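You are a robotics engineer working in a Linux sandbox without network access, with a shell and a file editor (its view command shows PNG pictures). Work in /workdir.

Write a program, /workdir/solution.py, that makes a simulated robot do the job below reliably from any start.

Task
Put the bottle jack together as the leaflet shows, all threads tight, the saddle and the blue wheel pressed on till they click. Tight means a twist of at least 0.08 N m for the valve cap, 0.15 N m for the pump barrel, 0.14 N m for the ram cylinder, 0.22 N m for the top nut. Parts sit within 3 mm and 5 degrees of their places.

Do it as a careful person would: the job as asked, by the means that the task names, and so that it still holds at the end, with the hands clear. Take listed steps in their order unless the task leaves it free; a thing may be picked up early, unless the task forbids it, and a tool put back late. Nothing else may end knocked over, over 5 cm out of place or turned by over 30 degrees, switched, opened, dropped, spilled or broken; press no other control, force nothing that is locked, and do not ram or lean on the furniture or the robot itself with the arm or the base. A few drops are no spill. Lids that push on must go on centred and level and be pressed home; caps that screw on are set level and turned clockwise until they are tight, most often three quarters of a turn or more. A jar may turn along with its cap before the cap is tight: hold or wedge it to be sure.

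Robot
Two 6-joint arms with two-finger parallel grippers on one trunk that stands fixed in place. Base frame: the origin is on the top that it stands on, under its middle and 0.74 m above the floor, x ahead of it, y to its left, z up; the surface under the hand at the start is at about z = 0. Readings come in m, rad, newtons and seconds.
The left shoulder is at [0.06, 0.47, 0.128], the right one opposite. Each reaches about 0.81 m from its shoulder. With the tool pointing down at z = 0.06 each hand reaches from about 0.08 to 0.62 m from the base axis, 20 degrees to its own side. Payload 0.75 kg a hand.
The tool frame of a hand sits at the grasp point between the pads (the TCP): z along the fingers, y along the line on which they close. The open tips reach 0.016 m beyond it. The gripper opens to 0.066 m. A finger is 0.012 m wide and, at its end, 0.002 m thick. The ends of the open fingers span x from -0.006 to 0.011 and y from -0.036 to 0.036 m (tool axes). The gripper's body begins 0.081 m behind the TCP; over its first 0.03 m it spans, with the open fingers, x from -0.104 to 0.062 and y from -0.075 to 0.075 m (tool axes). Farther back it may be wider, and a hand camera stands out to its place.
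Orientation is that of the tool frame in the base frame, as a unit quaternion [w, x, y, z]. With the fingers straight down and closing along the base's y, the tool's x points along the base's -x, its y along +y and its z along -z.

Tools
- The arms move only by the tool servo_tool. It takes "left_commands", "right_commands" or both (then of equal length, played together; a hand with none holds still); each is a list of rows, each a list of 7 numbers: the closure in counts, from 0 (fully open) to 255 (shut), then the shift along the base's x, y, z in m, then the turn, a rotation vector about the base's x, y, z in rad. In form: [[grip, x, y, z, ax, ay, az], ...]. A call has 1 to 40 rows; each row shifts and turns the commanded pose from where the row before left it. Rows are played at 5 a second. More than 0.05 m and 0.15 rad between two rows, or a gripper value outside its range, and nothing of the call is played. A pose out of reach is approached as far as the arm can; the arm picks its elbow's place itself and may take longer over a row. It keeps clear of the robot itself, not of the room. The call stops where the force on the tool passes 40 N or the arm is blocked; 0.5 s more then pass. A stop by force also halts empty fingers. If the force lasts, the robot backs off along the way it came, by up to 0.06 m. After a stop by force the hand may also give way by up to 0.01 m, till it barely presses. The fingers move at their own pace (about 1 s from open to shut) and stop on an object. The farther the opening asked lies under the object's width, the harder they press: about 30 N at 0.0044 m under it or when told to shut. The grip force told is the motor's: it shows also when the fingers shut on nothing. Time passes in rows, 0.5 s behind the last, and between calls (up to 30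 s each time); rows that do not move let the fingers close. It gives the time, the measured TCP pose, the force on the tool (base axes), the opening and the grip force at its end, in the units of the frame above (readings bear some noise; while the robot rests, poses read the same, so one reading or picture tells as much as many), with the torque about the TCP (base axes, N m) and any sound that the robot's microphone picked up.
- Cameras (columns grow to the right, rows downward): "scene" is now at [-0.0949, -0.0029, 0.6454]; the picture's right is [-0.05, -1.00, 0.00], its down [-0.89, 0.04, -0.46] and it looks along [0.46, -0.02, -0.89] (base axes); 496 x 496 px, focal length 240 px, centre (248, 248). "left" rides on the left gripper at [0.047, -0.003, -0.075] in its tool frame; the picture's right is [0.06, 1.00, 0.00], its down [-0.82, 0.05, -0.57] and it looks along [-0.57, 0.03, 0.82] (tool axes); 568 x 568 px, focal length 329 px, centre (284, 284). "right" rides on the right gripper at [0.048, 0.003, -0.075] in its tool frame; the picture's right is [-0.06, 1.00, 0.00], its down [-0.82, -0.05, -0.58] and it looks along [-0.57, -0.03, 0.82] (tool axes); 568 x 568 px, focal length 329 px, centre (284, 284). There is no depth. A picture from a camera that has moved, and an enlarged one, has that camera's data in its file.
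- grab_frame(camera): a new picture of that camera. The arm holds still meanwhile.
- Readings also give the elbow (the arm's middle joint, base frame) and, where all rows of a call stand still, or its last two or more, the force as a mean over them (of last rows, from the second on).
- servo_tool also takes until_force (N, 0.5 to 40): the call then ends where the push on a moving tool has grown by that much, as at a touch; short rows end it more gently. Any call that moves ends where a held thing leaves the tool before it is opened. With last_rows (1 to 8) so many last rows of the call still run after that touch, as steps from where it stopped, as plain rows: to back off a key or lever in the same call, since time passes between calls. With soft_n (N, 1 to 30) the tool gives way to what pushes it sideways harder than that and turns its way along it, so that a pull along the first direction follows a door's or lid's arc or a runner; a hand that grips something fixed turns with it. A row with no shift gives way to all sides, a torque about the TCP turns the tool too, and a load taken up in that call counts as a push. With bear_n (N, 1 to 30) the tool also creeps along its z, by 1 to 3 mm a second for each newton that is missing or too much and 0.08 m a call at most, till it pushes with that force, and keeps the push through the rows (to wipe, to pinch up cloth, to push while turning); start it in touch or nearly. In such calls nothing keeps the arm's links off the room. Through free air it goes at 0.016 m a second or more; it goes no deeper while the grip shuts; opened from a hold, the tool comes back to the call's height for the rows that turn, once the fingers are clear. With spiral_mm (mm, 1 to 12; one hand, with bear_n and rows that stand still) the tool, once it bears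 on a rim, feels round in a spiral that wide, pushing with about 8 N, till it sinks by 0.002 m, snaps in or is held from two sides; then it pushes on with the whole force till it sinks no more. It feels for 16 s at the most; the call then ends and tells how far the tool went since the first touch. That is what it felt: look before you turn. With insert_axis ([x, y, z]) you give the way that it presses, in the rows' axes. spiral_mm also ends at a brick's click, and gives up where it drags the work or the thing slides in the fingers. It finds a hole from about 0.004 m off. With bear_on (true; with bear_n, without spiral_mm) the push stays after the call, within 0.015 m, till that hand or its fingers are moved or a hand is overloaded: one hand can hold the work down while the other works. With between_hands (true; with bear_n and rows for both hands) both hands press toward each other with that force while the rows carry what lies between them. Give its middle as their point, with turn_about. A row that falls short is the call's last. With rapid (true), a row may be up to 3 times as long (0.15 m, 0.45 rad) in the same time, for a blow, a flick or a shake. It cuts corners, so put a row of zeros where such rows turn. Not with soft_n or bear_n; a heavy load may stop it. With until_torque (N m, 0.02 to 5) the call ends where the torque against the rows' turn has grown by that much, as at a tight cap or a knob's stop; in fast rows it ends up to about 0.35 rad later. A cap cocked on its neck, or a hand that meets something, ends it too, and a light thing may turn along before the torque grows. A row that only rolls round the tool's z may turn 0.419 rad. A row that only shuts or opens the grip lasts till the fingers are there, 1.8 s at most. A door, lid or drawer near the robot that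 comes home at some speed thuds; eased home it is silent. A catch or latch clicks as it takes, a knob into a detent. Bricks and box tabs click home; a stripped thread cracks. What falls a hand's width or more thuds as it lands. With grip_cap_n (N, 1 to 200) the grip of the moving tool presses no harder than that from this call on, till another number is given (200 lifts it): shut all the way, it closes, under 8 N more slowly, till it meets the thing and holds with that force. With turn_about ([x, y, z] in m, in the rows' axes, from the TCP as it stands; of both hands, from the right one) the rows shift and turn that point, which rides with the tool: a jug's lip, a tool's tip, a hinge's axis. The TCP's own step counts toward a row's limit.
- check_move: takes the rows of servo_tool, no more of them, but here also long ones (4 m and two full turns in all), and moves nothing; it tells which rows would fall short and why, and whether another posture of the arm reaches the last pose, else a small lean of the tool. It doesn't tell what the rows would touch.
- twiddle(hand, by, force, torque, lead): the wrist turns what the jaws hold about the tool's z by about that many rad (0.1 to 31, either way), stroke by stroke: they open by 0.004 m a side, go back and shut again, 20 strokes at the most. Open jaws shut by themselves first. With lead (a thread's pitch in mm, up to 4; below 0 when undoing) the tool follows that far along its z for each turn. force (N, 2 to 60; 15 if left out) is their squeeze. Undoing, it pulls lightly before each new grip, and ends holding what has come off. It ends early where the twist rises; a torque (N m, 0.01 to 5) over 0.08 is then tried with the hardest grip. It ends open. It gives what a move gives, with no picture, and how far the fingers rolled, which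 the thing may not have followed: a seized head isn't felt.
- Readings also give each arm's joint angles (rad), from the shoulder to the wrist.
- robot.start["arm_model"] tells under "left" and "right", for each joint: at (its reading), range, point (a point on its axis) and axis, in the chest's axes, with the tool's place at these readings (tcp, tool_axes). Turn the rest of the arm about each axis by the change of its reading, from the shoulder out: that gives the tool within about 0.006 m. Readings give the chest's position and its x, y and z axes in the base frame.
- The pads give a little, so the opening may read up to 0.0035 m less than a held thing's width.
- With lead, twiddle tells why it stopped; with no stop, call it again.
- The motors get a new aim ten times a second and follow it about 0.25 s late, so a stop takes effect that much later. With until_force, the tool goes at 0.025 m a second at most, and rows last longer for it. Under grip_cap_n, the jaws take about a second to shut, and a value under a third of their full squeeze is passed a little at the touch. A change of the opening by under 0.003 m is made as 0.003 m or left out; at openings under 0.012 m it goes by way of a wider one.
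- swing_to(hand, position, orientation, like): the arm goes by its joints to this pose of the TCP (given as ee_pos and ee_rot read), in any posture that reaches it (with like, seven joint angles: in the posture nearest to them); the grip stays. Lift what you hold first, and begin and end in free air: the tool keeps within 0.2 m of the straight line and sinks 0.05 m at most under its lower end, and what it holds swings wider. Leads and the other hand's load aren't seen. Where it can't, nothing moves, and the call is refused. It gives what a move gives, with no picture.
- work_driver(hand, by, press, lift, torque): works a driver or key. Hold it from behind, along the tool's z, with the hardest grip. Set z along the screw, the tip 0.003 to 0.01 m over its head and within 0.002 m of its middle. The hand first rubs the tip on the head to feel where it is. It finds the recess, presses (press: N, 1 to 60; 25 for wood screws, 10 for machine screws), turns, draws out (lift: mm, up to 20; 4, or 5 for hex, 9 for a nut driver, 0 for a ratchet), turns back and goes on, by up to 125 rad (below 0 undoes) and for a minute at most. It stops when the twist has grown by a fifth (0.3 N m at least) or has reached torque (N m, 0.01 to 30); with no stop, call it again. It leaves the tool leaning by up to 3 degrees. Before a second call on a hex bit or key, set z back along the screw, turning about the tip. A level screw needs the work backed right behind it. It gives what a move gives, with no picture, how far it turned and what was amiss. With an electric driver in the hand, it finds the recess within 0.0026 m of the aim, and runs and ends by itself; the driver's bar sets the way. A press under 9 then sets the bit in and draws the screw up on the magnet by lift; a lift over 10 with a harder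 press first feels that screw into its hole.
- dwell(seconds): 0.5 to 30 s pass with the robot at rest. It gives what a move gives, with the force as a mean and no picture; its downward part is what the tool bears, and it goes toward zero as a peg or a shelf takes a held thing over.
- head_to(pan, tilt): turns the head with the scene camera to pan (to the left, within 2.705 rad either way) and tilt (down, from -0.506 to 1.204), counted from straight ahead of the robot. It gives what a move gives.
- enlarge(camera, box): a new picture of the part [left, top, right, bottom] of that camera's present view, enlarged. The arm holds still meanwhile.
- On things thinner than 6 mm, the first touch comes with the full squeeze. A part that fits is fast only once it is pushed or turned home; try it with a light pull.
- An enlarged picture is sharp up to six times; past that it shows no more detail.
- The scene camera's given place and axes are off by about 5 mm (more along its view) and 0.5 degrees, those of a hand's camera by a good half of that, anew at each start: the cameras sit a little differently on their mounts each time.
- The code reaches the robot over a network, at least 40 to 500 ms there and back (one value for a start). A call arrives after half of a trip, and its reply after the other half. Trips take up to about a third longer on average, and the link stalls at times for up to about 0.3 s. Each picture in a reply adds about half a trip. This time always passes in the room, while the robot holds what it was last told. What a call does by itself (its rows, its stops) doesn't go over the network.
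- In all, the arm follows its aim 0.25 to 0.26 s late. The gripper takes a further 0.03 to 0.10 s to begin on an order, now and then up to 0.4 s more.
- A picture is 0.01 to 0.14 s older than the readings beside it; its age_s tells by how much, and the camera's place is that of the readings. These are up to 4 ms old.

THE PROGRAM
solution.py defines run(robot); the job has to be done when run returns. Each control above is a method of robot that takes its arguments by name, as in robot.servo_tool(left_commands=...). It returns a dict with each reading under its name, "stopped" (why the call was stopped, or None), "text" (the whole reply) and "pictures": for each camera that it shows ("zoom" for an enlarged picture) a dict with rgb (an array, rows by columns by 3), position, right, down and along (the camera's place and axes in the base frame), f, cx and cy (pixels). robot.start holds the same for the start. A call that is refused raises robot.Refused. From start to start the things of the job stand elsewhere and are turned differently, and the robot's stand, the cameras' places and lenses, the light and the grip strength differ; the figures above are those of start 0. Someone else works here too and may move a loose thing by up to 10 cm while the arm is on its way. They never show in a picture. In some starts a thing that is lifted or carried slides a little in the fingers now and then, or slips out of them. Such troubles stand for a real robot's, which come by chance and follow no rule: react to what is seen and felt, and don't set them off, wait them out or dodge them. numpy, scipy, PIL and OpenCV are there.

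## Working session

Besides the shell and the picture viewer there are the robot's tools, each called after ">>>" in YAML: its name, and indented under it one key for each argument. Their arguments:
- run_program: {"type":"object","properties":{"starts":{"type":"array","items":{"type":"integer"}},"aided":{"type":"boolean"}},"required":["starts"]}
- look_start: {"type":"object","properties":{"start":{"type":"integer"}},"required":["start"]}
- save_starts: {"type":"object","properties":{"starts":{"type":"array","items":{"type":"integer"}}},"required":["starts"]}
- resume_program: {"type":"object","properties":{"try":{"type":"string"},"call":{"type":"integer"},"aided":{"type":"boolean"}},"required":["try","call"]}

Start 0 reads:
clock: 0.0
left_ee_pos: [0.3477, 0.0599, 0.2197]
left_ee_rot: [-0.004, 0.003, 1.0, 0.008]
left_force: [-0.7, -0.2, 0.2]
left_moment: [-0.02, -0.02, -0.01]
left_width: 0.066
left_grasp_force: 0.0
left_joint angles: [0.96, 0.578, 0.0, 0.75, 0.0, 1.833, 0.955]
left_elbow: [0.1829, 0.295, 0.347]
right_ee_pos: [0.2985, -0.1889, 0.2738]
right_ee_rot: [-0.004, -0.002, 1.0, -0.004]
right_force: [0.4, -0.6, 0.1]
right_moment: [-0.07, -0.02, -0.02]
right_width: 0.066
right_grasp_force: 0.1
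right_joint angles: [0.866, 0.052, 0.0, 1.354, 0.002, 1.747, 0.862]
right_elbow: [0.1089, -0.413, 0.4237]
chest position: [-0.0001, -0.0, 0.128]
chest axes: [[1.0, -0.0002, 0.0], [0.0002, 1.0, 0.0], [0.0, 0.0, 1.0]]
head pan, tilt: [-0.045, 1.093]
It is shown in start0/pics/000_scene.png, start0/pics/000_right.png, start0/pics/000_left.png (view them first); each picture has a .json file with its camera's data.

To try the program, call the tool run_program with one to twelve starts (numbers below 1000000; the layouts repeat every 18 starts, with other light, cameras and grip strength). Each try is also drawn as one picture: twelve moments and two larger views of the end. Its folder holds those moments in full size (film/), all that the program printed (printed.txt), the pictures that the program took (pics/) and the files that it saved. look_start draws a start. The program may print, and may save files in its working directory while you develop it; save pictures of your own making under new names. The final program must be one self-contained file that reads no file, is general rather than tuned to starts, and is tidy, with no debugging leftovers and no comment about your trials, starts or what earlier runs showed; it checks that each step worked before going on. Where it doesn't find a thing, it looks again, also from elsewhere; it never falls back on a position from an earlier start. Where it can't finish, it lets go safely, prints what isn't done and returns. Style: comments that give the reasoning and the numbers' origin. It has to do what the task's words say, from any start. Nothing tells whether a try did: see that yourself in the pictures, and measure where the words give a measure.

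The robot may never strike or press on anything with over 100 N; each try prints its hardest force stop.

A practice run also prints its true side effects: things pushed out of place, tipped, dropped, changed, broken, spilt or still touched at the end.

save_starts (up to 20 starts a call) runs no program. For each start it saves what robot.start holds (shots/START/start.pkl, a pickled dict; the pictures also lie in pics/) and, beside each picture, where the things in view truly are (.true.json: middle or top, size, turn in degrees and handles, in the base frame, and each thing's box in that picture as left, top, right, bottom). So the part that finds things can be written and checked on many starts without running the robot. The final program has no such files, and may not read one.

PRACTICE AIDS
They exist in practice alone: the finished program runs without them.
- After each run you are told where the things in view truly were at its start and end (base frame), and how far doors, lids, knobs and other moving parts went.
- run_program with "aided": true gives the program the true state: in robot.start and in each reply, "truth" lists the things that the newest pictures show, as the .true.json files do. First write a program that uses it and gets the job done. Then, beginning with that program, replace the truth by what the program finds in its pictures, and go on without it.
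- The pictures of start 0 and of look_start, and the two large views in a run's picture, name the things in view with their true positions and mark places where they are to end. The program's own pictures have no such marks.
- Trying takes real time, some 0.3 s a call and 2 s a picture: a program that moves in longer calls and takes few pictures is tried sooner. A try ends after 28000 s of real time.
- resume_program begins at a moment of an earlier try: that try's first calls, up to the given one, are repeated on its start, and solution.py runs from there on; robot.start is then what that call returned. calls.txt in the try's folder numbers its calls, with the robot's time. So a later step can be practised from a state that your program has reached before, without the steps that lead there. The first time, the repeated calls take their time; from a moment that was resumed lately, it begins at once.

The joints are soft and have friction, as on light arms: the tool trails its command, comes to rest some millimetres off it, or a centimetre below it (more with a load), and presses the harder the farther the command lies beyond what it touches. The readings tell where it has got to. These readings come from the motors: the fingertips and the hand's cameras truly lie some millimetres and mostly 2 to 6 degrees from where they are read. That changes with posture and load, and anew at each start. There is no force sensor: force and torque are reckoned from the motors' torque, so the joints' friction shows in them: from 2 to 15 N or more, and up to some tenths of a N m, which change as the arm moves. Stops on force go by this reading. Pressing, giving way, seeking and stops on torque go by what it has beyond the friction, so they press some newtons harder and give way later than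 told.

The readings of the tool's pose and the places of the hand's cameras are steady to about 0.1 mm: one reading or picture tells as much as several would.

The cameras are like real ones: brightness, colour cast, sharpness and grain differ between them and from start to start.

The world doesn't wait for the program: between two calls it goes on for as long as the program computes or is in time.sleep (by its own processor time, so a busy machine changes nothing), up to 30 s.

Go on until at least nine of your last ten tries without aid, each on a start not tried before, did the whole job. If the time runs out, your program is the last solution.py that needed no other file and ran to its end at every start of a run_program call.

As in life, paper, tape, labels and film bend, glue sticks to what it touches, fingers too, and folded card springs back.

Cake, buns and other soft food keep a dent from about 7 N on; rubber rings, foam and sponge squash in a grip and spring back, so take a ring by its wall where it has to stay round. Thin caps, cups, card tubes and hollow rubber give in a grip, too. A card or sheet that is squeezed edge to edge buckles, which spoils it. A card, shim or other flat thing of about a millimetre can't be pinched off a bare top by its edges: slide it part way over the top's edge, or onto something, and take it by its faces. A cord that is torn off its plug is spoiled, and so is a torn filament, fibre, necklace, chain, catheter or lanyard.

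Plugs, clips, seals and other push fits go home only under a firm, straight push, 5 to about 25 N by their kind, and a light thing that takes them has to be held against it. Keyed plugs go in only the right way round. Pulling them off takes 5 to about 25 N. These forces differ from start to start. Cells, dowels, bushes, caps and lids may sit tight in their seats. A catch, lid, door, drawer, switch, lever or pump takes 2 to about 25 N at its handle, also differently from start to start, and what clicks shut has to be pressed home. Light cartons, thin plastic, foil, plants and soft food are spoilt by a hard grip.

```bash
cd /workdir; ls -laR . | head -50; cat start0/pics/*.json; nproc; free -g; python3 -c "import cv2, numpy, scipy; print(cv2.__version__, numpy.__version__, scipy.__version__)"
```

```text
.:
total 16
drwxr-xr-x  4 agent agent 4096 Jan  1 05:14 .
drwxr-xr-x 22 root  root  4096 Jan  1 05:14 ..
drwxr-xr-x  2 agent agent 4096 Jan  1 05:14 pics
drwxr-xr-x  3 agent agent 4096 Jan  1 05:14 start0

./pics:
total 8
drwxr-xr-x 2 agent agent 4096 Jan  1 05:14 .
drwxr-xr-x 4 agent agent 4096 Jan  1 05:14 ..

./start0:
total 12
drwxr-xr-x 3 agent agent 4096 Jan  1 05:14 .
drwxr-xr-x 4 agent agent 4096 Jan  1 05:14 ..
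drwxr-xr-x 2 agent agent 4096 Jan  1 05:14 pics

./start0/pics:
total 1244
drwxr-xr-x 2 agent agent   4096 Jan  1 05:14 .
drwxr-xr-x 3 agent agent   4096 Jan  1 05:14 ..
-rw-r--r-- 1 agent agent    197 Jan  1  1970 000_left.json
-rw-r--r-- 1 agent agent 461480 Jan  1  1970 000_left.png
-rw-r--r-- 1 agent agent    200 Jan  1  1970 000_right.json
-rw-r--r-- 1 agent agent 440336 Jan  1  1970 000_right.png
-rw-r--r-- 1 agent agent    198 Jan  1  1970 000_scene.json
-rw-r--r-- 1 agent agent 346243 Jan  1  1970 000_scene.png
{"position": [0.3006, 0.0548, 0.2954], "right": [-0.0542, 0.9984, 0.0158], "down": [0.8223, 0.0356, 0.5679], "along": [0.5664, 0.0437, -0.823], "f": 329.1, "cx": 284.0, "cy": 284.0, "age_s": 0.035}{"position": [0.2521, -0.1851, 0.3505], "right": [0.0576, 0.9983, -0.009], "down": [0.8214, -0.0424, 0.5688], "along": [0.5674, -0.0401, -0.8225], "f": 329.1, "cx": 284.0, "cy": 284.0, "age_s": 0.046}{"position": [-0.0949, -0.0029, 0.6454], "right": [-0.0456, -0.999, 0.0], "down": [-0.8871, 0.0405, -0.4599], "along": [0.4594, -0.021, -0.888], "f": 239.5, "cx": 248.0, "cy": 248.0, "age_s": 0.016}2
               total        used        free      shared  buff/cache   available
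Mem:               3           0           3           0           0           3
Swap:              0           0           0
4.12.0 2.3.5 1.16.1
```

View /workdir/start0/pics/000_scene.png

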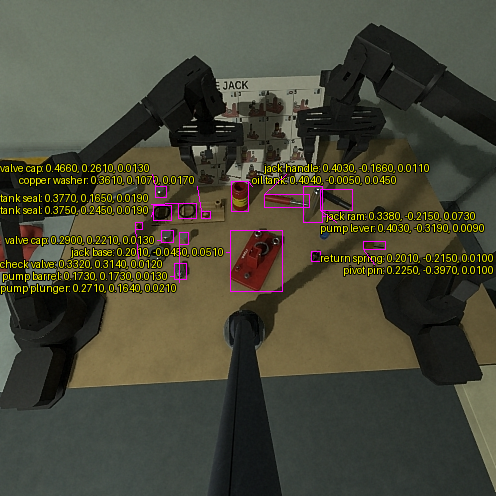

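View /workdir/start0/pics/000_right.png

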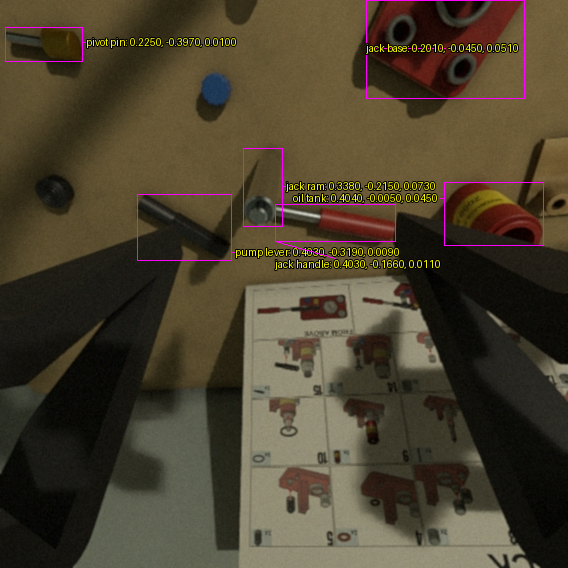

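View /workdir/start0/pics/000_left.png

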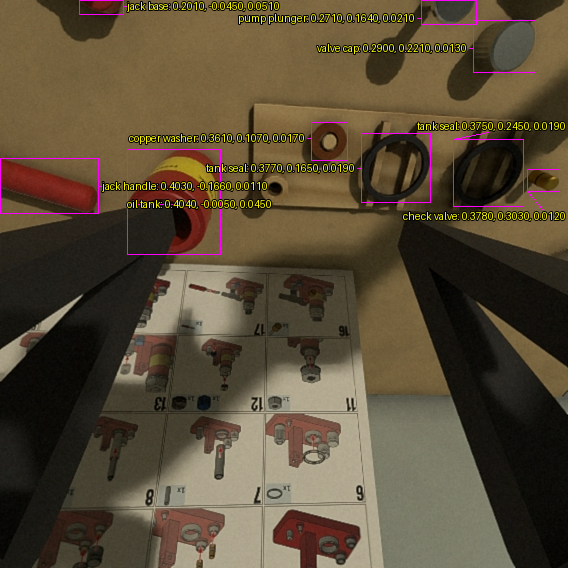

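>>> save_starts:
  starts: [0,1,2,3,4,5,6,7,8,9,10,11,12,13,14,15,16,17]

```text
shots/0: start.pkl, pics/000_scene.true.json, pics/000_right.true.json, pics/000_left.true.json
shots/1: start.pkl, pics/000_scene.true.json, pics/000_right.true.json, pics/000_left.true.json
shots/2: start.pkl, pics/000_scene.true.json, pics/000_right.true.json, pics/000_left.true.json
shots/3: start.pkl, pics/000_scene.true.json, pics/000_right.true.json, pics/000_left.true.json
shots/4: start.pkl, pics/000_scene.true.json, pics/000_right.true.json, pics/000_left.true.json
shots/5: start.pkl, pics/000_scene.true.json, pics/000_right.true.json, pics/000_left.true.json
shots/6: start.pkl, pics/000_scene.true.json, pics/000_right.true.json, pics/000_left.true.json
shots/7: start.pkl, pics/000_scene.true.json, pics/000_right.true.json, pics/000_left.true.json
shots/8: start.pkl, pics/000_scene.true.json, pics/000_right.true.json, pics/000_left.true.json
shots/9: start.pkl, pics/000_scene.true.json, pics/000_right.true.json, pics/000_left.true.json
shots/10: start.pkl, pics/000_scene.true.json, pics/000_right.true.json, pics/000_left.true.json
shots/11: start.pkl, pics/000_scene.true.json, pics/000_right.true.json, pics/000_left.true.json
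shots/12: start.pkl, pics/000_scene.true.json, pics/000_right.true.json, pics/000_left.true.json
shots/13: start.pkl, pics/000_scene.true.json, pics/000_right.true.json, pics/000_left.true.json
shots/14: start.pkl, pics/000_scene.true.json, pics/000_right.true.json, pics/000_left.true.json
shots/15: start.pkl, pics/000_scene.true.json, pics/000_right.true.json, pics/000_left.true.json
shots/16: start.pkl, pics/000_scene.true.json, pics/000_right.true.json, pics/000_left.true.json
shots/17: start.pkl, pics/000_scene.true.json, pics/000_right.true.json, pics/000_left.true.json
```

>>> look_start:
  start: 1

```text
clock: 0.0
left_ee_pos: [0.2887, 0.0003, 0.2192]
left_ee_rot: [-0.004, 0.002, 1.0, 0.009]
left_force: [-0.1, -1.0, -0.1]
left_moment: [0.0, -0.01, -0.02]
left_width: 0.0659
left_grasp_force: 0.1
left_joint angles: [1.117, 0.747, 0.0, 0.443, 0.0, 1.97, 1.114]
left_elbow: [0.1682, 0.2469, 0.308]
right_ee_pos: [0.4045, -0.3962, 0.2483]
right_ee_rot: [-0.007, -0.001, 1.0, -0.002]
right_force: [-0.2, 0.3, 0.2]
right_moment: [0.04, -0.03, -0.03]
right_width: 0.0659
right_grasp_force: 0.0
right_joint angles: [0.211, -0.012, 0.0, 1.518, 0.0, 1.651, 0.208]
right_elbow: [0.115, -0.4577, 0.429]
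chest position: [0.0, 0.0001, 0.1279]
chest axes: [[1.0, -0.0002, 0.0], [0.0002, 1.0, 0.0], [0.0, 0.0, 1.0]]
head pan, tilt: [-0.023, 1.054]
pictures: runs/002_start1/pics/000_scene.png, runs/002_start1/pics/000_right.png, runs/002_start1/pics/000_left.png
```

```bash
cd /workdir; cat shots/0/pics/000_scene.true.json; echo; python3 -c "
import pickle
d=pickle.load(open('shots/0/start.pkl','rb'))
for k,v in d.items():
    if k!='pictures': print(k,':',v)
for k,v in d['pictures'].items(): print(k,{a:(b if a!='rgb' else b.shape) for a,b in v.items()})
"
```

```text
{"time_s": 0.0, "things": [{"name": "jack base", "centre": [0.201, -0.045, 0.051], "size": [0.174, 0.094, 0.102], "yaw": 151.0, "tilt": 0, "foot_top_z": [0.0, 0.102], "box": [230, 230, 282, 291]}, {"name": "check valve", "centre": [0.378, 0.303, 0.012], "size": [0.012, 0.012, 0.024], "yaw": 123.0, "tilt": 0, "foot_top_z": [0.0, 0.024]}, {"name": "check valve", "centre": [0.332, 0.314, 0.012], "size": [0.012, 0.012, 0.024], "yaw": -7.0, "tilt": 0, "foot_top_z": [0.0, 0.024], "box": [135, 222, 142, 229]}, {"name": "copper washer", "centre": [0.361, 0.107, 0.017], "size": [0.027, 0.027, 0.002], "yaw": -89.0, "tilt": 0, "foot_top_z": [0.016, 0.019], "box": [201, 211, 210, 218]}, {"name": "return spring", "centre": [0.201, -0.215, 0.01], "size": [0.022, 0.022, 0.02], "yaw": -124.0, "tilt": 0, "foot_top_z": [0.0, 0.02], "box": [311, 251, 320, 261]}, {"name": "pump plunger", "centre": [0.271, 0.164, 0.021], "size": [0.025, 0.025, 0.042], "yaw": 106.0, "tilt": 0, "foot_top_z": [0.0, 0.042], "box": [179, 232, 188, 244]}, {"name": "tank seal", "centre": [0.375, 0.245, 0.019], "size": [0.053, 0.053, 0.005], "yaw": -89.0, "tilt": 0, "foot_top_z": [0.016, 0.021], "box": [153, 205, 171, 220]}, {"name": "tank seal", "centre":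 [0.377, 0.165, 0.019], "size": [0.053, 0.053, 0.005], "yaw": -89.0, "tilt": 0, "foot_top_z": [0.016, 0.021], "box": [178, 203, 196, 218]}, {"name": "jack ram", "centre": [0.338, -0.215, 0.073], "size": [0.022, 0.022, 0.146], "yaw": -120.0, "tilt": 0, "foot_top_z": [0.0, 0.146], "box": [303, 186, 322, 222]}, {"name": "oil tank", "centre": [0.404, -0.005, 0.045], "size": [0.049, 0.049, 0.09], "yaw": -111.0, "tilt": 0, "foot_top_z": [0.0, 0.09], "box": [231, 181, 248, 211]}, {"name": "pump lever", "centre": [0.403, -0.319, 0.009], "size": [0.107, 0.019, 0.019], "yaw": -130.0, "tilt": 0, "foot_top_z": [0.0, 0.019], "box": [320, 189, 352, 210]}, {"name": "pivot pin", "centre": [0.225, -0.397, 0.01], "size": [0.019, 0.056, 0.019], "yaw": 168.0, "tilt": 0, "foot_top_z": [0.0, 0.019], "box": [363, 241, 385, 249]}, {"name": "jack handle", "centre": [0.403, -0.166, 0.011], "size": [0.165, 0.021, 0.021], "yaw": 74.0, "tilt": 0, "foot_top_z": [0.0, 0.021], "box": [264, 194, 309, 207]}, {"name": "valve cap", "centre": [0.29, 0.221, 0.013], "size": [0.028, 0.028, 0.025], "yaw": 179.0, "tilt": 0, "foot_top_z": [0.0, 0.025], "box": [161, 230, 173, 242]}, {"name": "valve cap", "centre": [0.466, 0.261, 0.013], "size": [0.028, 0.028, 0.025], "yaw": 137.0, "tilt": 0, "foot_top_z": [0.0, 0.025], "box": [155, 186, 166, 197]}, {"name": "pump barrel", "centre": [0.173, 0.173, 0.013], "size": [0.025, 0.025, 0.041], "yaw": -160.0, "tilt": 90, "foot_top_z": [0.0, 0.025], "box": [174, 263, 186, 279]}]}
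stopped : None
text : clock: 0.0
left_ee_pos: [0.3477, 0.0599, 0.2197]
left_ee_rot: [-0.004, 0.003, 1.0, 0.008]
left_force: [-0.7, -0.2, 0.2]
left_moment: [-0.02, -0.02, -0.01]
left_width: 0.066
left_grasp_force: 0.0
left_joint angles: [0.96, 0.578, 0.0, 0.75, 0.0, 1.833, 0.955]
left_elbow: [0.1829, 0.295, 0.347]
right_ee_pos: [0.2985, -0.1889, 0.2738]
right_ee_rot: [-0.004, -0.002, 1.0, -0.004]
right_force: [0.4, -0.6, 0.1]
right_moment: [-0.07, -0.02, -0.02]
right_width: 0.066
right_grasp_force: 0.1
right_joint angles: [0.866, 0.052, 0.0, 1.354, 0.002, 1.747, 0.862]
right_elbow: [0.1089, -0.413, 0.4237]
chest position: [-0.0001, -0.0, 0.128]
chest axes: [[1.0, -0.0002, 0.0], [0.0002, 1.0, 0.0], [0.0, 0.0, 1.0]]
head pan, tilt: [-0.045, 1.093]
clock : 0.0
left_ee_pos : [0.3477, 0.0599, 0.2197]
left_ee_rot : [-0.004, 0.003, 1.0, 0.008]
left_force : [-0.7, -0.2, 0.2]
left_moment : [-0.02, -0.02, -0.01]
left_width : 0.066
left_grasp_force : 0.0
left_joint angles : [0.96, 0.578, 0.0, 0.75, 0.0, 1.833, 0.955]
left_elbow : [0.1829, 0.295, 0.347]
right_ee_pos : [0.2985, -0.1889, 0.2738]
right_ee_rot : [-0.004, -0.002, 1.0, -0.004]
right_force : [0.4, -0.6, 0.1]
right_moment : [-0.07, -0.02, -0.02]
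right_width : 0.066
right_grasp_force : 0.1
right_joint angles : [0.866, 0.052, 0.0, 1.354, 0.002, 1.747, 0.862]
right_elbow : [0.1089, -0.413, 0.4237]
chest position : [-0.0001, -0.0, 0.128]
chest axes : [[1.0, -0.0002, 0.0], [0.0002, 1.0, 0.0], [0.0, 0.0, 1.0]]
head pan, tilt : [-0.045, 1.093]
arm_model : {'left': {'at': [0.95923, 0.57683, 0.0, 0.75014, -0.00017, 1.8326, 0.95382], 'range': [[-3.05433, 3.05433], [-1.81514, 1.22173], [0.0, 0.0], [0.03491, 3.10669], [-3.05433, 3.05433], [-1.8326, 2.19911], [-3.05433, 3.05433]], 'point': [[0.06, 0.47, -0.048], [0.06, 0.47, 0.0], [0.06, 0.47, 0.0], [0.1826, 0.2952, 0.219], [0.2941, 0.1363, 0.2673], [0.3498, 0.0568, 0.2914], [0.3487, 0.0584, 0.1867]], 'axis': [[0.0, 0.0, -1.0], [0.8187, 0.5742, 0.0], [0.0, 0.0, 0.0], [0.8187, 0.5742, 0.0], [-0.5572, 0.7945, -0.2414], [0.8187, 0.5742, 0.0002], [0.0102, -0.0149, 0.9998]], 'slides': [False, False, False, False, False, False, False], 'tcp': [0.3478, 0.0598, 0.0917], 'tool_axes': [[-0.9999, 0.0044, 0.0095], [0.0045, 0.9999, 0.0148], [-0.0094, 0.0149, -0.9998]]}, 'right': {'at': [0.86621, 0.05323, 0.0, 1.35368, 0.0014, 1.74725, 0.86254], 'range': [[-3.05433, 3.05433], [-1.81514, 1.22173], [0.0, 0.0], [0.03491, 3.10669], [-3.05433, 3.05433], [-1.8326, 2.19911], [-3.05433, 3.05433]], 'point': [[0.06, -0.47, -0.048], [0.06, -0.47, 0.0], [0.06, -0.47, 0.0], [0.1089, -0.4125, 0.2964], [0.2366, -0.2622, 0.3291], [0.3005, -0.187, 0.3454], [0.2996, -0.1879, 0.2406]], 'axis': [[0.0, 0.0, 1.0], [-0.7619, 0.6477, 0.0], [0.0, 0.0, 0.0], [-0.7619, 0.6477, 0.0], [0.639, 0.7517, 0.1631], [-0.7621, 0.6475, 0.0013], [-0.0091, -0.0087, -0.9999]], 'slides': [False, False, False, False, False, False, False], 'tcp': [0.2988, -0.1888, 0.1457], 'tool_axes': [[-1.0, -0.0032, 0.0083], [-0.0033, 1.0, -0.0087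], [-0.0083, -0.0087, -0.9999]]}}
scene {'position': array([-0.0949, -0.0029,  0.6454]), 'right': array([-0.0456, -0.999 ,  0.    ]), 'down': array([-0.8871,  0.0405, -0.4599]), 'along': array([ 0.4594, -0.021 , -0.888 ]), 'f': 239.5, 'cx': 248.0, 'cy': 248.0, 'age_s': 0.016, 'rgb': (496, 496, 3)}
right {'position': array([ 0.2521, -0.1851,  0.3505]), 'right': array([ 0.0576,  0.9983, -0.009 ]), 'down': array([ 0.8214, -0.0424,  0.5688]), 'along': array([ 0.5674, -0.0401, -0.8225]), 'f': 329.1, 'cx': 284.0, 'cy': 284.0, 'age_s': 0.046, 'rgb': (568, 568, 3)}
left {'position': array([0.3006, 0.0548, 0.2954]), 'right': array([-0.0542,  0.9984,  0.0158]), 'down': array([0.8223, 0.0356, 0.5679]), 'along': array([ 0.5664,  0.0437, -0.823 ]), 'f': 329.1, 'cx': 284.0, 'cy': 284.0, 'age_s': 0.035, 'rgb': (568, 568, 3)}
```

View /workdir/runs/002_start1/pics/000_scene.png

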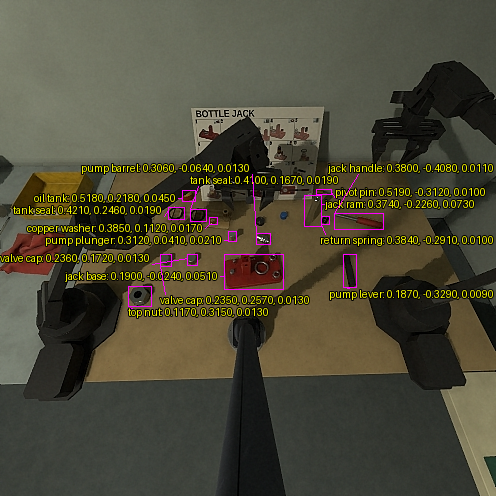

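```bash
cd /workdir; cat > solution.py <<'EOF'
import numpy as np, pickle
from PIL import Image
def run(robot):
    s=robot.start
    print(s.get('truth'))
    r=robot.swing_to(hand='left',position=[0.25,0.45,0.28],orientation=[0,0,1,0]); print(r['text'])
    r=robot.swing_to(hand='right',position=[0.25,-0.45,0.28],orientation=[0,0,1,0]); print(r['text'])
    r=robot.head_to(pan=0,tilt=0.8); print(r['text'])
    r=robot.grab_frame(camera='scene'); print(r['text']); print(r.get('truth'))
    for box in ([170,140,330,300],[180,160,260,240],[240,160,320,240],[180,220,260,300],[240,220,320,300]):
        r=robot.enlarge(camera='scene',box=box); print(r['text'])
    r=robot.head_to(pan=0,tilt=1.1); print(r['text'])
    r=robot.grab_frame(camera='scene'); print(r['text']); print(r.get('truth'))
    for box in ([100,150,250,300],[240,150,390,300],[210,210,300,300]):
        r=robot.enlarge(camera='scene',box=box); print(r['text'])
EOF
```

```text
(no output)
```

>>> run_program:
  starts: [0]
  aided: true

```text
start 0: the program ran to its end; ended at 12 s after 14 calls; force stops 0; side effects: none; picture: runs/003_start0/film.png
truly, at the start (base frame, m): jack base middle [0.201, -0.045, 0.051], turned 151.0 degrees; check valve middle [0.378, 0.303, 0.012], turned 123.0 degrees; check valve middle [0.332, 0.314, 0.012], turned -7.0 degrees; copper washer middle [0.361, 0.107, 0.017], turned -89.0 degrees; return spring middle [0.201, -0.215, 0.01], turned -124.0 degrees; pump plunger middle [0.271, 0.164, 0.021], turned 106.0 degrees; tank seal middle [0.375, 0.245, 0.019], turned -89.0 degrees; tank seal middle [0.377, 0.165, 0.019], turned -89.0 degrees; jack ram middle [0.338, -0.215, 0.073], turned -120.0 degrees; oil tank middle [0.404, -0.005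, 0.045], turned -111.0 degrees; pump lever middle [0.403, -0.319, 0.009], turned -130.0 degrees; pivot pin middle [0.225, -0.397, 0.01], turned 168.0 degrees; jack handle middle [0.403, -0.166, 0.011], turned 74.0 degrees; valve cap middle [0.29, 0.221, 0.013], turned 179.0 degrees; valve cap middle [0.466, 0.261, 0.013], turned 137.0 degrees; pump barrel middle [0.173, 0.173, 0.013], turned -160.0 degrees
truly, at the end (base frame, m): jack base middle [0.201, -0.045, 0.051], turned 151.0 degrees; check valve middle [0.378, 0.303, 0.012], turned 123.0 degrees; copper washer middle [0.361, 0.107, 0.017], turned -89.0 degrees; return spring middle [0.201, -0.215, 0.01], turned -124.0 degrees; pump plunger middle [0.271, 0.164, 0.021], turned 106.0 degrees; tank seal middle [0.375, 0.245, 0.019], turned -89.0 degrees; tank seal middle [0.377, 0.165, 0.019], turned -89.0 degrees; jack ram middle [0.338, -0.215, 0.073], turned -120.0 degrees; oil tank middle [0.404, -0.005, 0.045], turned -111.0 degrees; pump lever middle [0.403, -0.319, 0.009], turned -130.0 degrees; pivot pin middle [0.225, -0.397, 0.01], turned 168.0 degrees; jack handle middle [0.403, -0.166, 0.011], turned 74.0 degrees; valve cap middle [0.29, 0.221, 0.013], turned 179.0 degrees; valve cap middle [0.466, 0.261, 0.013], turned 137.0 degrees; pump barrel middle [0.173, 0.173, 0.013], turned -160.0 degrees; ram cylinder middle [0.454, 0.389, 0.015], turned -61.0 degrees
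s: [[1.0, 0.0, 0.0], [0.0, 1.0, 0.0], [0.0, 0.0, 1.0]]
head pan, tilt: [0.0, 1.098]
taken
[{'name': 'jack base', 'centre': [0.201, -0.045, 0.051], 'size': [0.174, 0.094, 0.102], 'yaw': 151.0, 'tilt': 0, 'foot_top_z': [0.0, 0.102]}, {'name': 'check valve', 'centre': [0.378, 0.303, 0.012], 'size': [0.012, 0.012, 0.024], 'yaw': 123.0, 'tilt': 0, 'foot_top_z': [0.0, 0.024]}, {'name': 'copper washer', 'centre': [0.361, 0.107, 0.017], 'size': [0.027, 0.027, 0.002], 'yaw': -89.0, 'tilt': 0, 'foot_top_z': [0.016, 0.019]}, {'name': 'return spring', 'centre': [0.201, -0.215, 0.01], 'size': [0.022, 0.022, 0.02], 'yaw': -124.0, 'tilt': 0, 'foot_top_z': [0.0, 0.02]}, {'name': 'pump plunger', 'centre': [0.271, 0.164, 0.021], 'size': [0.025, 0.025, 0.042], 'yaw': 106.0, 'tilt': 0, 'foot_top_z': [0.0, 0.042]}, {'name': 'tank seal', 'centre': [0.375, 0.245, 0.019], 'size': [0.053, 0.053, 0.005], 'yaw': -89.0, 'tilt': 0, 'foot_top_z': [0.016, 0.021]}, {'name': 'tank seal', 'centre': [0.377, 0.165, 0.019], 'size': [0.053, 0.053, 0.005], 'yaw': -89.0, 'tilt': 0, 'foot_top_z': [0.016, 0.021]}, {'name': 'jack ram', 'centre': [0.338, -0.215, 0.073], 'size': [0.022, 0.022, 0.146], 'yaw': -120.0, 'tilt': 0, 'foot_top_z': [0.0, 0.146]}, {'name': 'oil tank', 'centre': [0.404, -0.005, 0.045], 'size': [0.049, 0.049, 0.09], 'yaw': -111.0, 'tilt': 0, 'foot_top_z': [0.0, 0.09]}, {'name': 'pump lever', 'centre': [0.403, -0.319, 0.009], 'size': [0.107, 0.019, 0.019], 'yaw': -130.0, 'tilt': 0, 'foot_top_z': [0.0, 0.019]}, {'name': 'pivot pin', 'centre': [0.225, -0.397, 0.01], 'size': [0.019, 0.056, 0.019], 'yaw': 168.0, 'tilt': 0, 'foot_top_z': [0.0, 0.019]}, {'name': 'jack handle', 'centre': [0.403, -0.166, 0.011], 'size': [0.165, 0.021, 0.021], 'yaw': 74.0, 'tilt': 0, 'foot_top_z': [0.0, 0.021]}, {'name':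 'valve cap', 'centre': [0.29, 0.221, 0.013], 'size': [0.028, 0.028, 0.025], 'yaw': 179.0, 'tilt': 0, 'foot_top_z': [0.0, 0.025]}, {'name': 'valve cap', 'centre': [0.466, 0.261, 0.013], 'size': [0.028, 0.028, 0.025], 'yaw': 137.0, 'tilt': 0, 'foot_top_z': [0.0, 0.025]}, {'name': 'pump barrel', 'centre': [0.173, 0.173, 0.013], 'size': [0.025, 0.025, 0.041], 'yaw': -160.0, 'tilt': 90, 'foot_top_z': [0.0, 0.025]}, {'name': 'ram cylinder', 'centre': [0.454, 0.389, 0.015], 'size': [0.031, 0.031, 0.115], 'yaw': -61.0, 'tilt': 90, 'foot_top_z': [0.0, 0.031]}]
3.31 times; it has an f, cx and cy of its own
3.31 times; it has an f, cx and cy of its own
5.51 times; it has an f, cx and cy of its own
```

```bash
cd /workdir; ls -R runs/003_start0; cat runs/003_start0/calls.txt; head -c 5000 runs/003_start0/printed.txt | tail -c 2500
```

```text
runs/003_start0:
calls.txt
film
film.png
pics
printed.txt
solution.py

runs/003_start0/film:
00_0s.png
01_0s.png
02_6s.png
03_6s.png
04_6s.png
05_6s.png
06_6s.png
07_10s.png
08_10s.png
09_10s.png
10_12s.png
11_12s.png

runs/003_start0/pics:
000_left.json
000_left.png
000_right.json
000_right.png
000_scene.json
000_scene.png
005_scene.json
005_scene.png
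006_zoom.json
006_zoom.png
007_zoom.json
007_zoom.png
008_zoom.json
008_zoom.png
009_zoom.json
009_zoom.png
010_zoom.json
010_zoom.png
012_scene.json
012_scene.png
013_zoom.json
013_zoom.png
014_zoom.json
014_zoom.png
015_zoom.json
015_zoom.png
1 2.2 s swing_to
2 4.1 s swing_to
3 5.6 s head_to
4 5.9 s grab_frame
5 6.4 s enlarge
6 6.9 s enlarge
7 7.4 s enlarge
8 7.9 s enlarge
9 8.4 s enlarge
10 10.1 s head_to
11 10.5 s grab_frame
12 11.0 s enlarge
13 11.5 s enlarge
14 11.9 s enlarge
1.894, 0.002, 1.787, 0.108]
left_elbow: [-0.0378, 0.481, 0.4179]
right_ee_pos: [0.2983, -0.1887, 0.2737]
right_ee_rot: [-0.005, -0.002, 1.0, -0.003]
right_force: [0.0, 0.2, 0.4]
right_moment: [-0.07, 0.0, -0.04]
right_width: 0.066
right_grasp_force: 0.1
right_joint angles: [0.866, 0.052, 0.0, 1.354, 0.003, 1.747, 0.862]
right_elbow: [0.1089, -0.413, 0.4237]
chest position: [-0.0001, -0.0, 0.128]
chest axes: [[1.0, 0.0001, 0.0], [-0.0001, 1.0, 0.0], [0.0, 0.0, 1.0]]
head pan, tilt: [-0.045, 1.093]
clock: 4.1
left_ee_pos: [0.2509, 0.4493, 0.2774]
left_ee_rot: [-0.008, -0.001, 1.0, 0.0]
left_force: [3.6, 0.3, 2.9]
left_moment: [0.04, 0.15, -0.01]
left_width: 0.066
left_grasp_force: 0.1
left_joint angles: [0.106, -0.525, 0.0, 1.895, 0.002, 1.787, 0.108]
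left_elbow: [-0.0381, 0.4799, 0.4169]
right_ee_pos: [0.2516, -0.4488, 0.2784]
right_ee_rot: [-0.003, -0.002, 1.0, 0.0]
right_force: [3.7, 0.0, 2.5]
right_moment: [0.04, -0.17, -0.02]
right_width: 0.066
right_grasp_force: 0.1
right_joint angles: [0.11, -0.527, 0.0, 1.894, 0.0, 1.782, 0.105]
right_elbow: [-0.0391, -0.481, 0.417]
chest position: [-0.0001, -0.0, 0.128]
chest axes: [[1.0, -0.0001, 0.0], [0.0001, 1.0, 0.0], [0.0, 0.0, 1.0]]
head pan, tilt: [-0.045, 1.093]
clock: 5.6
left_ee_pos: [0.2509, 0.4494, 0.2769]
left_ee_rot: [-0.008, -0.001, 1.0, 0.0]
left_force: [2.7, -0.8, 2.6]
left_moment: [-0.02, 0.16, -0.01]
left_width: 0.066
left_grasp_force: 0.0
left_joint angles: [0.106, -0.525, 0.0, 1.897, 0.002, 1.787, 0.108]
left_elbow: [-0.0381, 0.4799, 0.4169]
right_ee_pos: [0.2513, -0.4488, 0.2781]
right_ee_rot: [-0.003, -0.002, 1.0, 0.0]
right_force: [2.8, 0.3, 1.2]
right_moment: [0.04, -0.1, 0.01]
right_width: 0.066
right_grasp_force: 0.0
right_joint angles: [0.108, -0.527, 0.0, 1.895, 0.0, 1.782, 0.105]
right_elbow: [-0.0391, -0.481, 0.417]
chest position: [-0.0001, -0.0, 0.128]
chest axes: [[1.0, 0.0, 0.0], [0.0, 1.0, 0.0], [0.0, 0.0, 1.0]]
head pan, tilt: [0.0, 0.799]
taken
[{'name': 'jack base', 'centre': [0.201, -0.045, 0.051], 'size': [0.174, 0.094, 0.102], 'yaw': 151.0, 'tilt': 0, 'foot_top_z': [0.0, 0.102]}, {'name': 'check valve', 'centre': [0.378, 0.303, 0.012], 'size': [0.012, 0.012, 0.024], 'yaw': 123.0, 'tilt': 0, 'foot_top_z': [0.0, 0.024]}, {'name': 'copper washer', 'centre': [0.361, 0.107, 0.017], 'size': [0.027, 0.027, 0.002], 'yaw': -89.0, 'tilt': 0, 'foot_top_z': [0.016, 0.019]}, {'name': 'return spring', 'centre': [0.201, -0.215, 0.01], 'size': [0.022, 0.022, 0.02], 'yaw': -124.0, 'tilt': 0
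```

View /workdir/runs/003_start0/film.png

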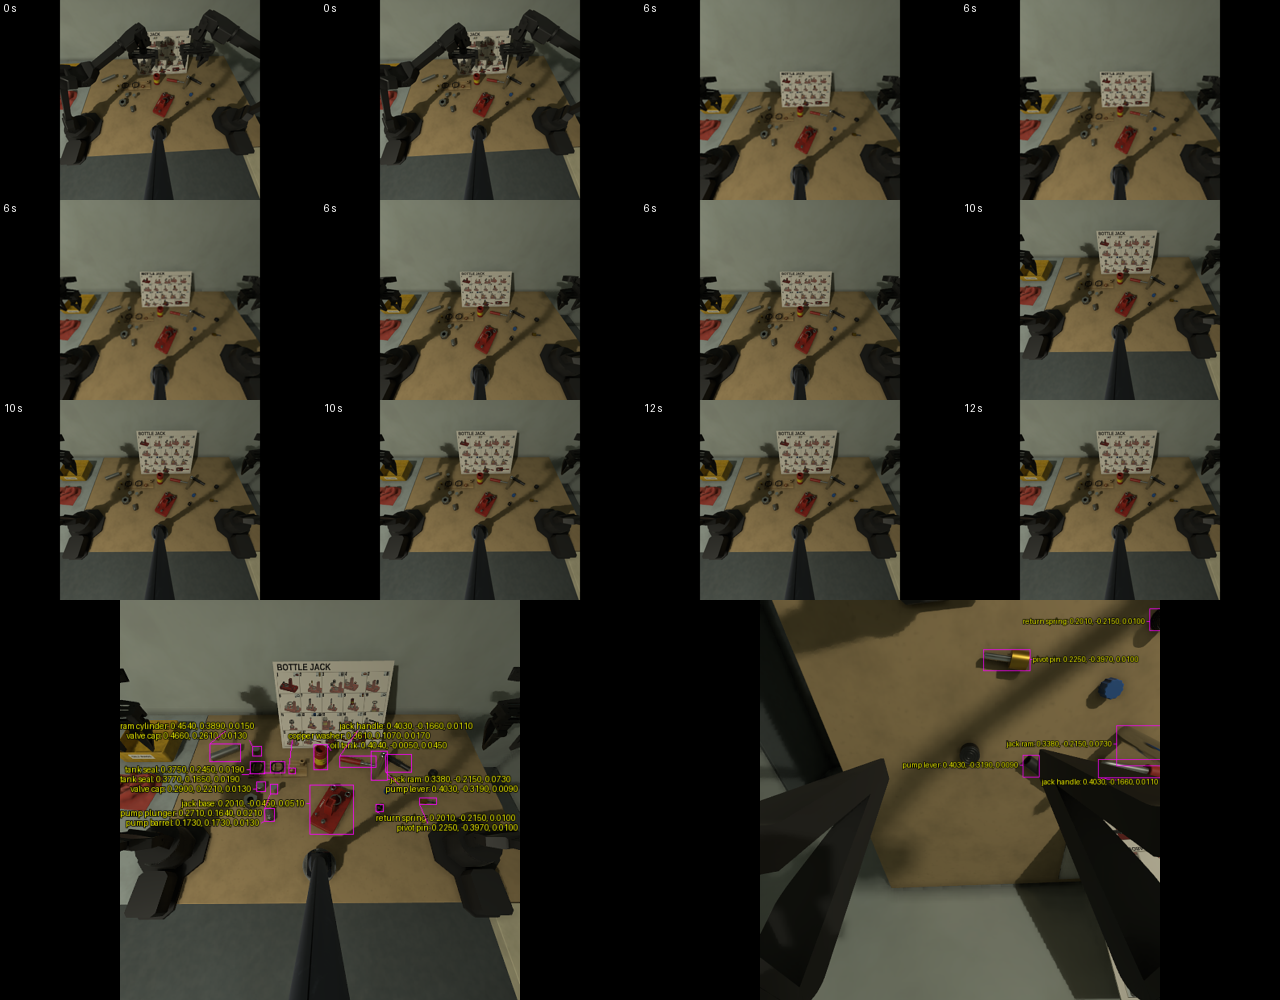

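View /workdir/runs/003_start0/pics/006_zoom.png

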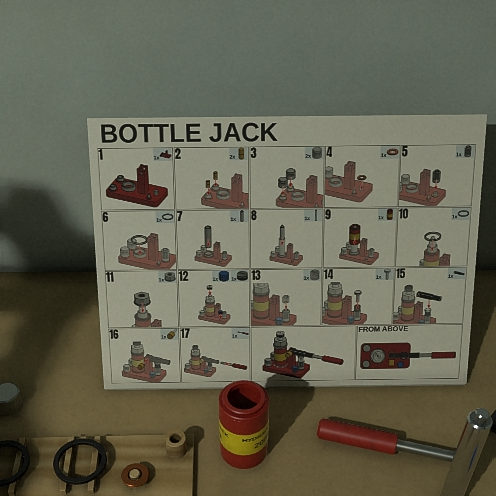

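View /workdir/runs/003_start0/pics/007_zoom.png

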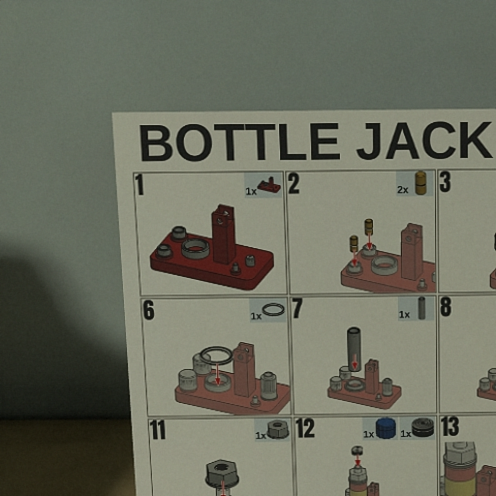

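View /workdir/runs/003_start0/pics/013_zoom.png

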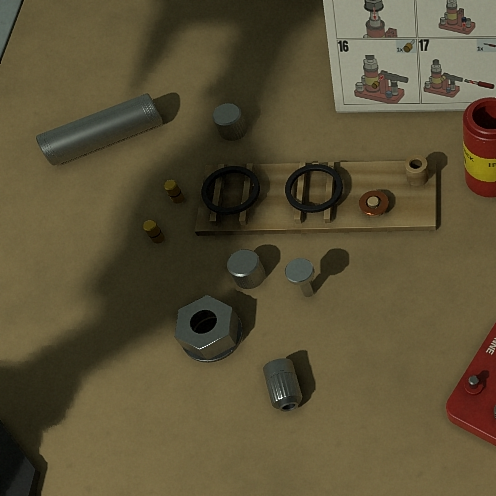

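View /workdir/runs/003_start0/pics/014_zoom.png

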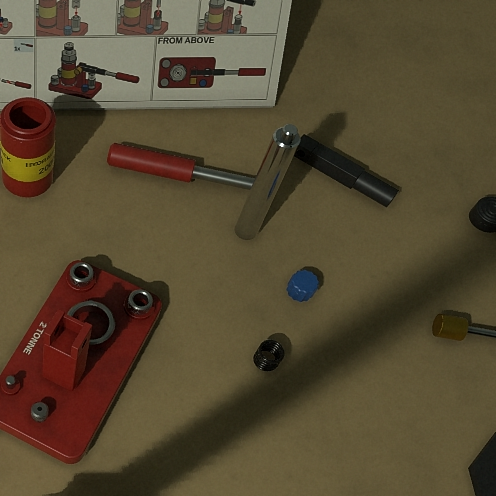

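View /workdir/runs/003_start0/pics/015_zoom.png

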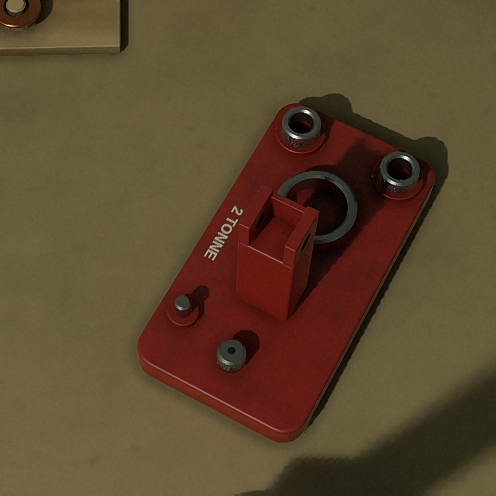

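```bash
cd /workdir; cat > solution.py <<'EOF'
import numpy as np, pickle
from PIL import Image
from scipy.spatial.transform import Rotation as R
def q(Rm):
    x=Rm.as_quat(); return [x[3],x[0],x[1],x[2]]
def run(robot):
    r=robot.swing_to(hand='right',position=[0.25,-0.45,0.28],orientation=[0,0,1,0])
    D=R.from_quat([0,1,0,0])
    r=robot.swing_to(hand='left',position=[0.35,0.0,0.24],orientation=q(R.from_rotvec([0,-0.6,0])*D)); print(r['text'])
    r=robot.grab_frame(camera='left'); 
    r=robot.swing_to(hand='left',position=[0.25,0.45,0.28],orientation=[0,0,1,0])
    r=robot.head_to(pan=0,tilt=0.8)
    for v in (205,235):
      for u in (195,235,275):
        r=robot.enlarge(camera='scene',box=[u,v-20,u+50,v+30]); print(r['text'])
EOF
```

```text
(no output)
```

>>> run_program:
  starts: [0]

```text
start 0: the program ran to its end; ended at 11 s after 11 calls; force stops 0; side effects: none; picture: runs/004_start0/film.png
truly, at the start (base frame, m): jack base middle [0.201, -0.045, 0.051], turned 151.0 degrees; check valve middle [0.378, 0.303, 0.012], turned 123.0 degrees; check valve middle [0.332, 0.314, 0.012], turned -7.0 degrees; copper washer middle [0.361, 0.107, 0.017], turned -89.0 degrees; return spring middle [0.201, -0.215, 0.01], turned -124.0 degrees; pump plunger middle [0.271, 0.164, 0.021], turned 106.0 degrees; tank seal middle [0.375, 0.245, 0.019], turned -89.0 degrees; tank seal middle [0.377, 0.165, 0.019], turned -89.0 degrees; jack ram middle [0.338, -0.215, 0.073], turned -120.0 degrees; oil tank middle [0.404, -0.005, 0.045], turned -111.0 degrees; pump lever middle [0.403, -0.319, 0.009], turned -130.0 degrees; pivot pin middle [0.225, -0.397, 0.01], turned 168.0 degrees; jack handle middle [0.403, -0.166, 0.011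], turned 74.0 degrees; valve cap middle [0.29, 0.221, 0.013], turned 179.0 degrees; valve cap middle [0.466, 0.261, 0.013], turned 137.0 degrees; pump barrel middle [0.173, 0.173, 0.013], turned -160.0 degrees
truly, at the end (base frame, m): jack base middle [0.201, -0.045, 0.051], turned 151.0 degrees; copper washer middle [0.361, 0.107, 0.017], turned -89.0 degrees; return spring middle [0.201, -0.215, 0.01], turned -124.0 degrees; pump plunger middle [0.271, 0.164, 0.021], turned 106.0 degrees; tank seal middle [0.375, 0.245, 0.019], turned -89.0 degrees; tank seal middle [0.377, 0.165, 0.019], turned -89.0 degrees; jack ram middle [0.338, -0.215, 0.073], turned -120.0 degrees; oil tank middle [0.404, -0.005, 0.045], turned -111.0 degrees; pump lever middle [0.403, -0.319, 0.009], turned -130.0 degrees; pivot pin middle [0.225, -0.397, 0.01], turned 168.0 degrees; jack handle middle [0.403, -0.166, 0.011], turned 74.0 degrees; valve cap middle [0.29, 0.221, 0.013], turned 179.0 degrees; valve cap middle [0.466, 0.261, 0.013], turned 137.0 degrees; pump barrel middle [0.173, 0.173, 0.013], turned -160.0 degrees; ram cylinder middle [0.454, 0.389, 0.015], turned -61.0 degrees; top nut middle [0.229, 0.246, 0.013], turned 2.0 degrees
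clock: 3.4
left_ee_pos: [0.3491, -0.0026, 0.2181]
left_ee_rot: [0.283, 0.006, 0.959, 0.019]
left_force: [4.1, -10.3, 1.6]
left_moment: [0.08, 0.1, 0.09]
left_width: 0.066
left_grasp_force: 0.0
left_joint angles: [1.211, 0.583, 0.0, 0.853, -0.548, 1.524, 1.175]
left_elbow: [0.1362, 0.2689, 0.3461]
right_ee_pos: [0.2516, -0.4494, 0.2776]
right_ee_rot: [-0.004, 0.0, 1.0, 0.002]
right_force: [3.1, -0.2, 1.6]
right_moment: [0.07, -0.14, -0.01]
right_width: 0.066
right_grasp_force: 0.0
right_joint angles: [0.103, -0.527, 0.0, 1.897, 0.005, 1.782, 0.105]
right_elbow: [-0.0389, -0.48, 0.4167]
chest position: [-0.0001, -0.0, 0.128]
chest axes: [[1.0, 0.0, 0.0], [0.0, 1.0, 0.0], [0.0, 0.0, 1.0]]
head pan, tilt: [-0.045, 1.093]
9.92 times; it has an f, cx and cy of its own
9.92 times; it has an f, cx and cy of its own
9.92 times; it has an f, cx and cy of its own
9.92 times; it has an f, cx and cy of its own
9.92 times; it has an f, cx and cy of its own
9.92 times; it has an f, cx and cy of its own
```

```bash
cd /workdir; ls runs/004_start0/pics; python3 -c "
from PIL import Image
import glob
fs=sorted(glob.glob('runs/004_start0/pics/*zoom.png'))
W=Image.new('RGB',(496*3,496*2))
for i,f in enumerate(fs): W.paste(Image.open(f),(496*(i%3),496*(i//3)))
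W.save('/tmp/a.png')
"
```

```text
000_left.json
000_left.png
000_right.json
000_right.png
000_scene.json
000_scene.png
003_left.json
003_left.png
007_zoom.json
007_zoom.png
008_zoom.json
008_zoom.png
009_zoom.json
009_zoom.png
010_zoom.json
010_zoom.png
011_zoom.json
011_zoom.png
012_zoom.json
012_zoom.png
```

View /tmp/a.png

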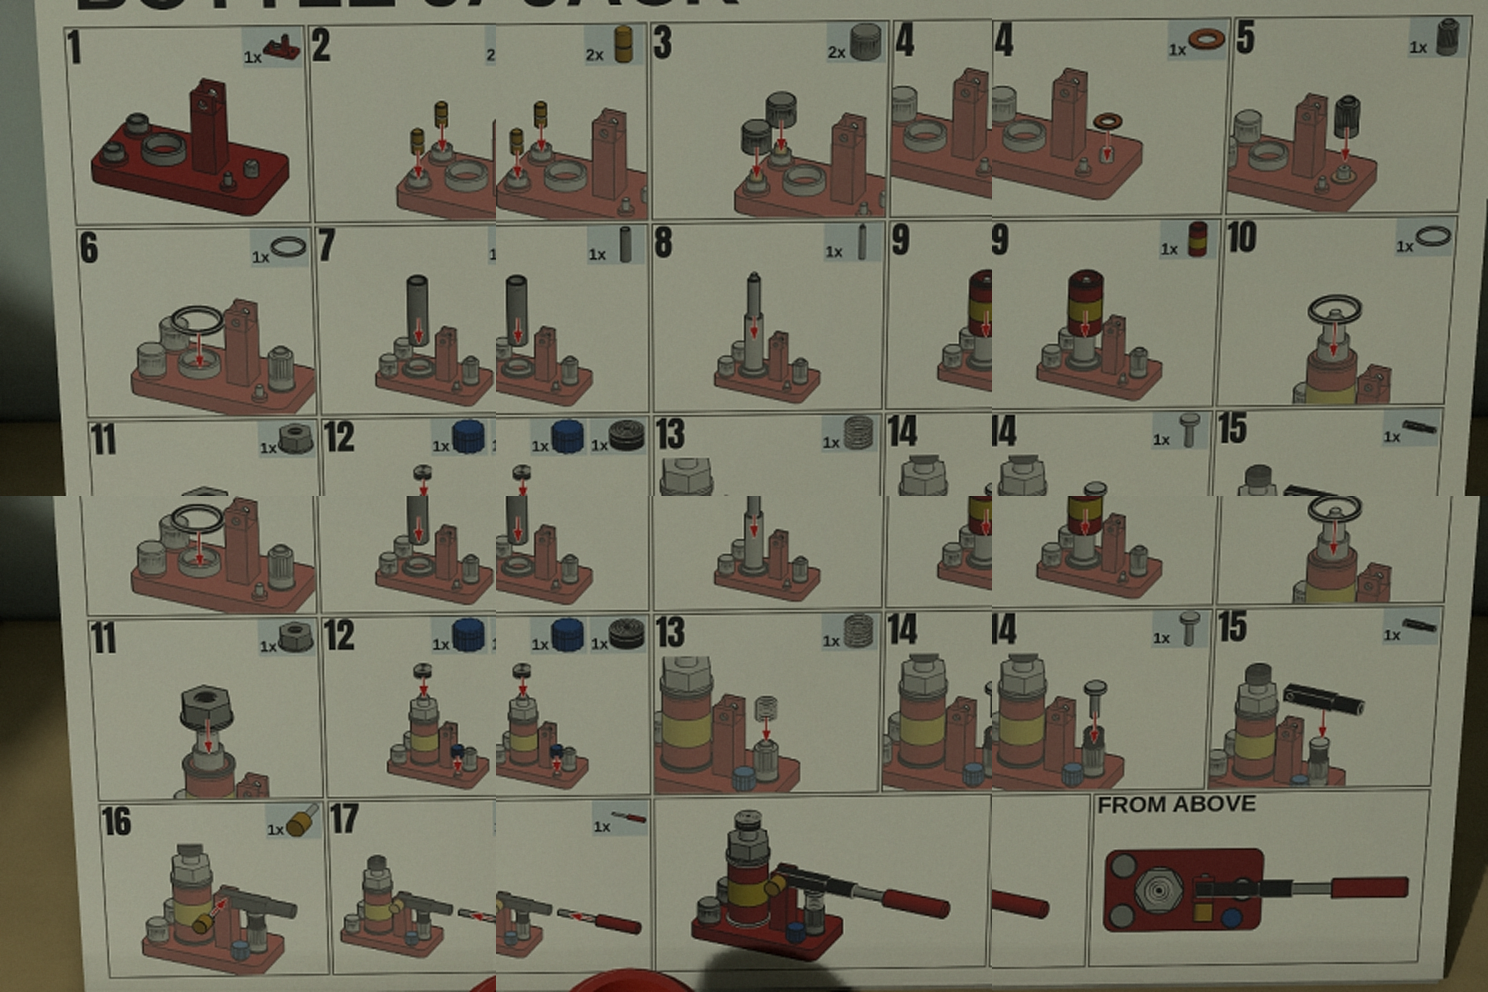

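View /workdir/runs/004_start0/pics/004_left.png

```text
The path /workdir/runs/004_start0/pics/004_left.png does not exist. Please provide a valid path.
```

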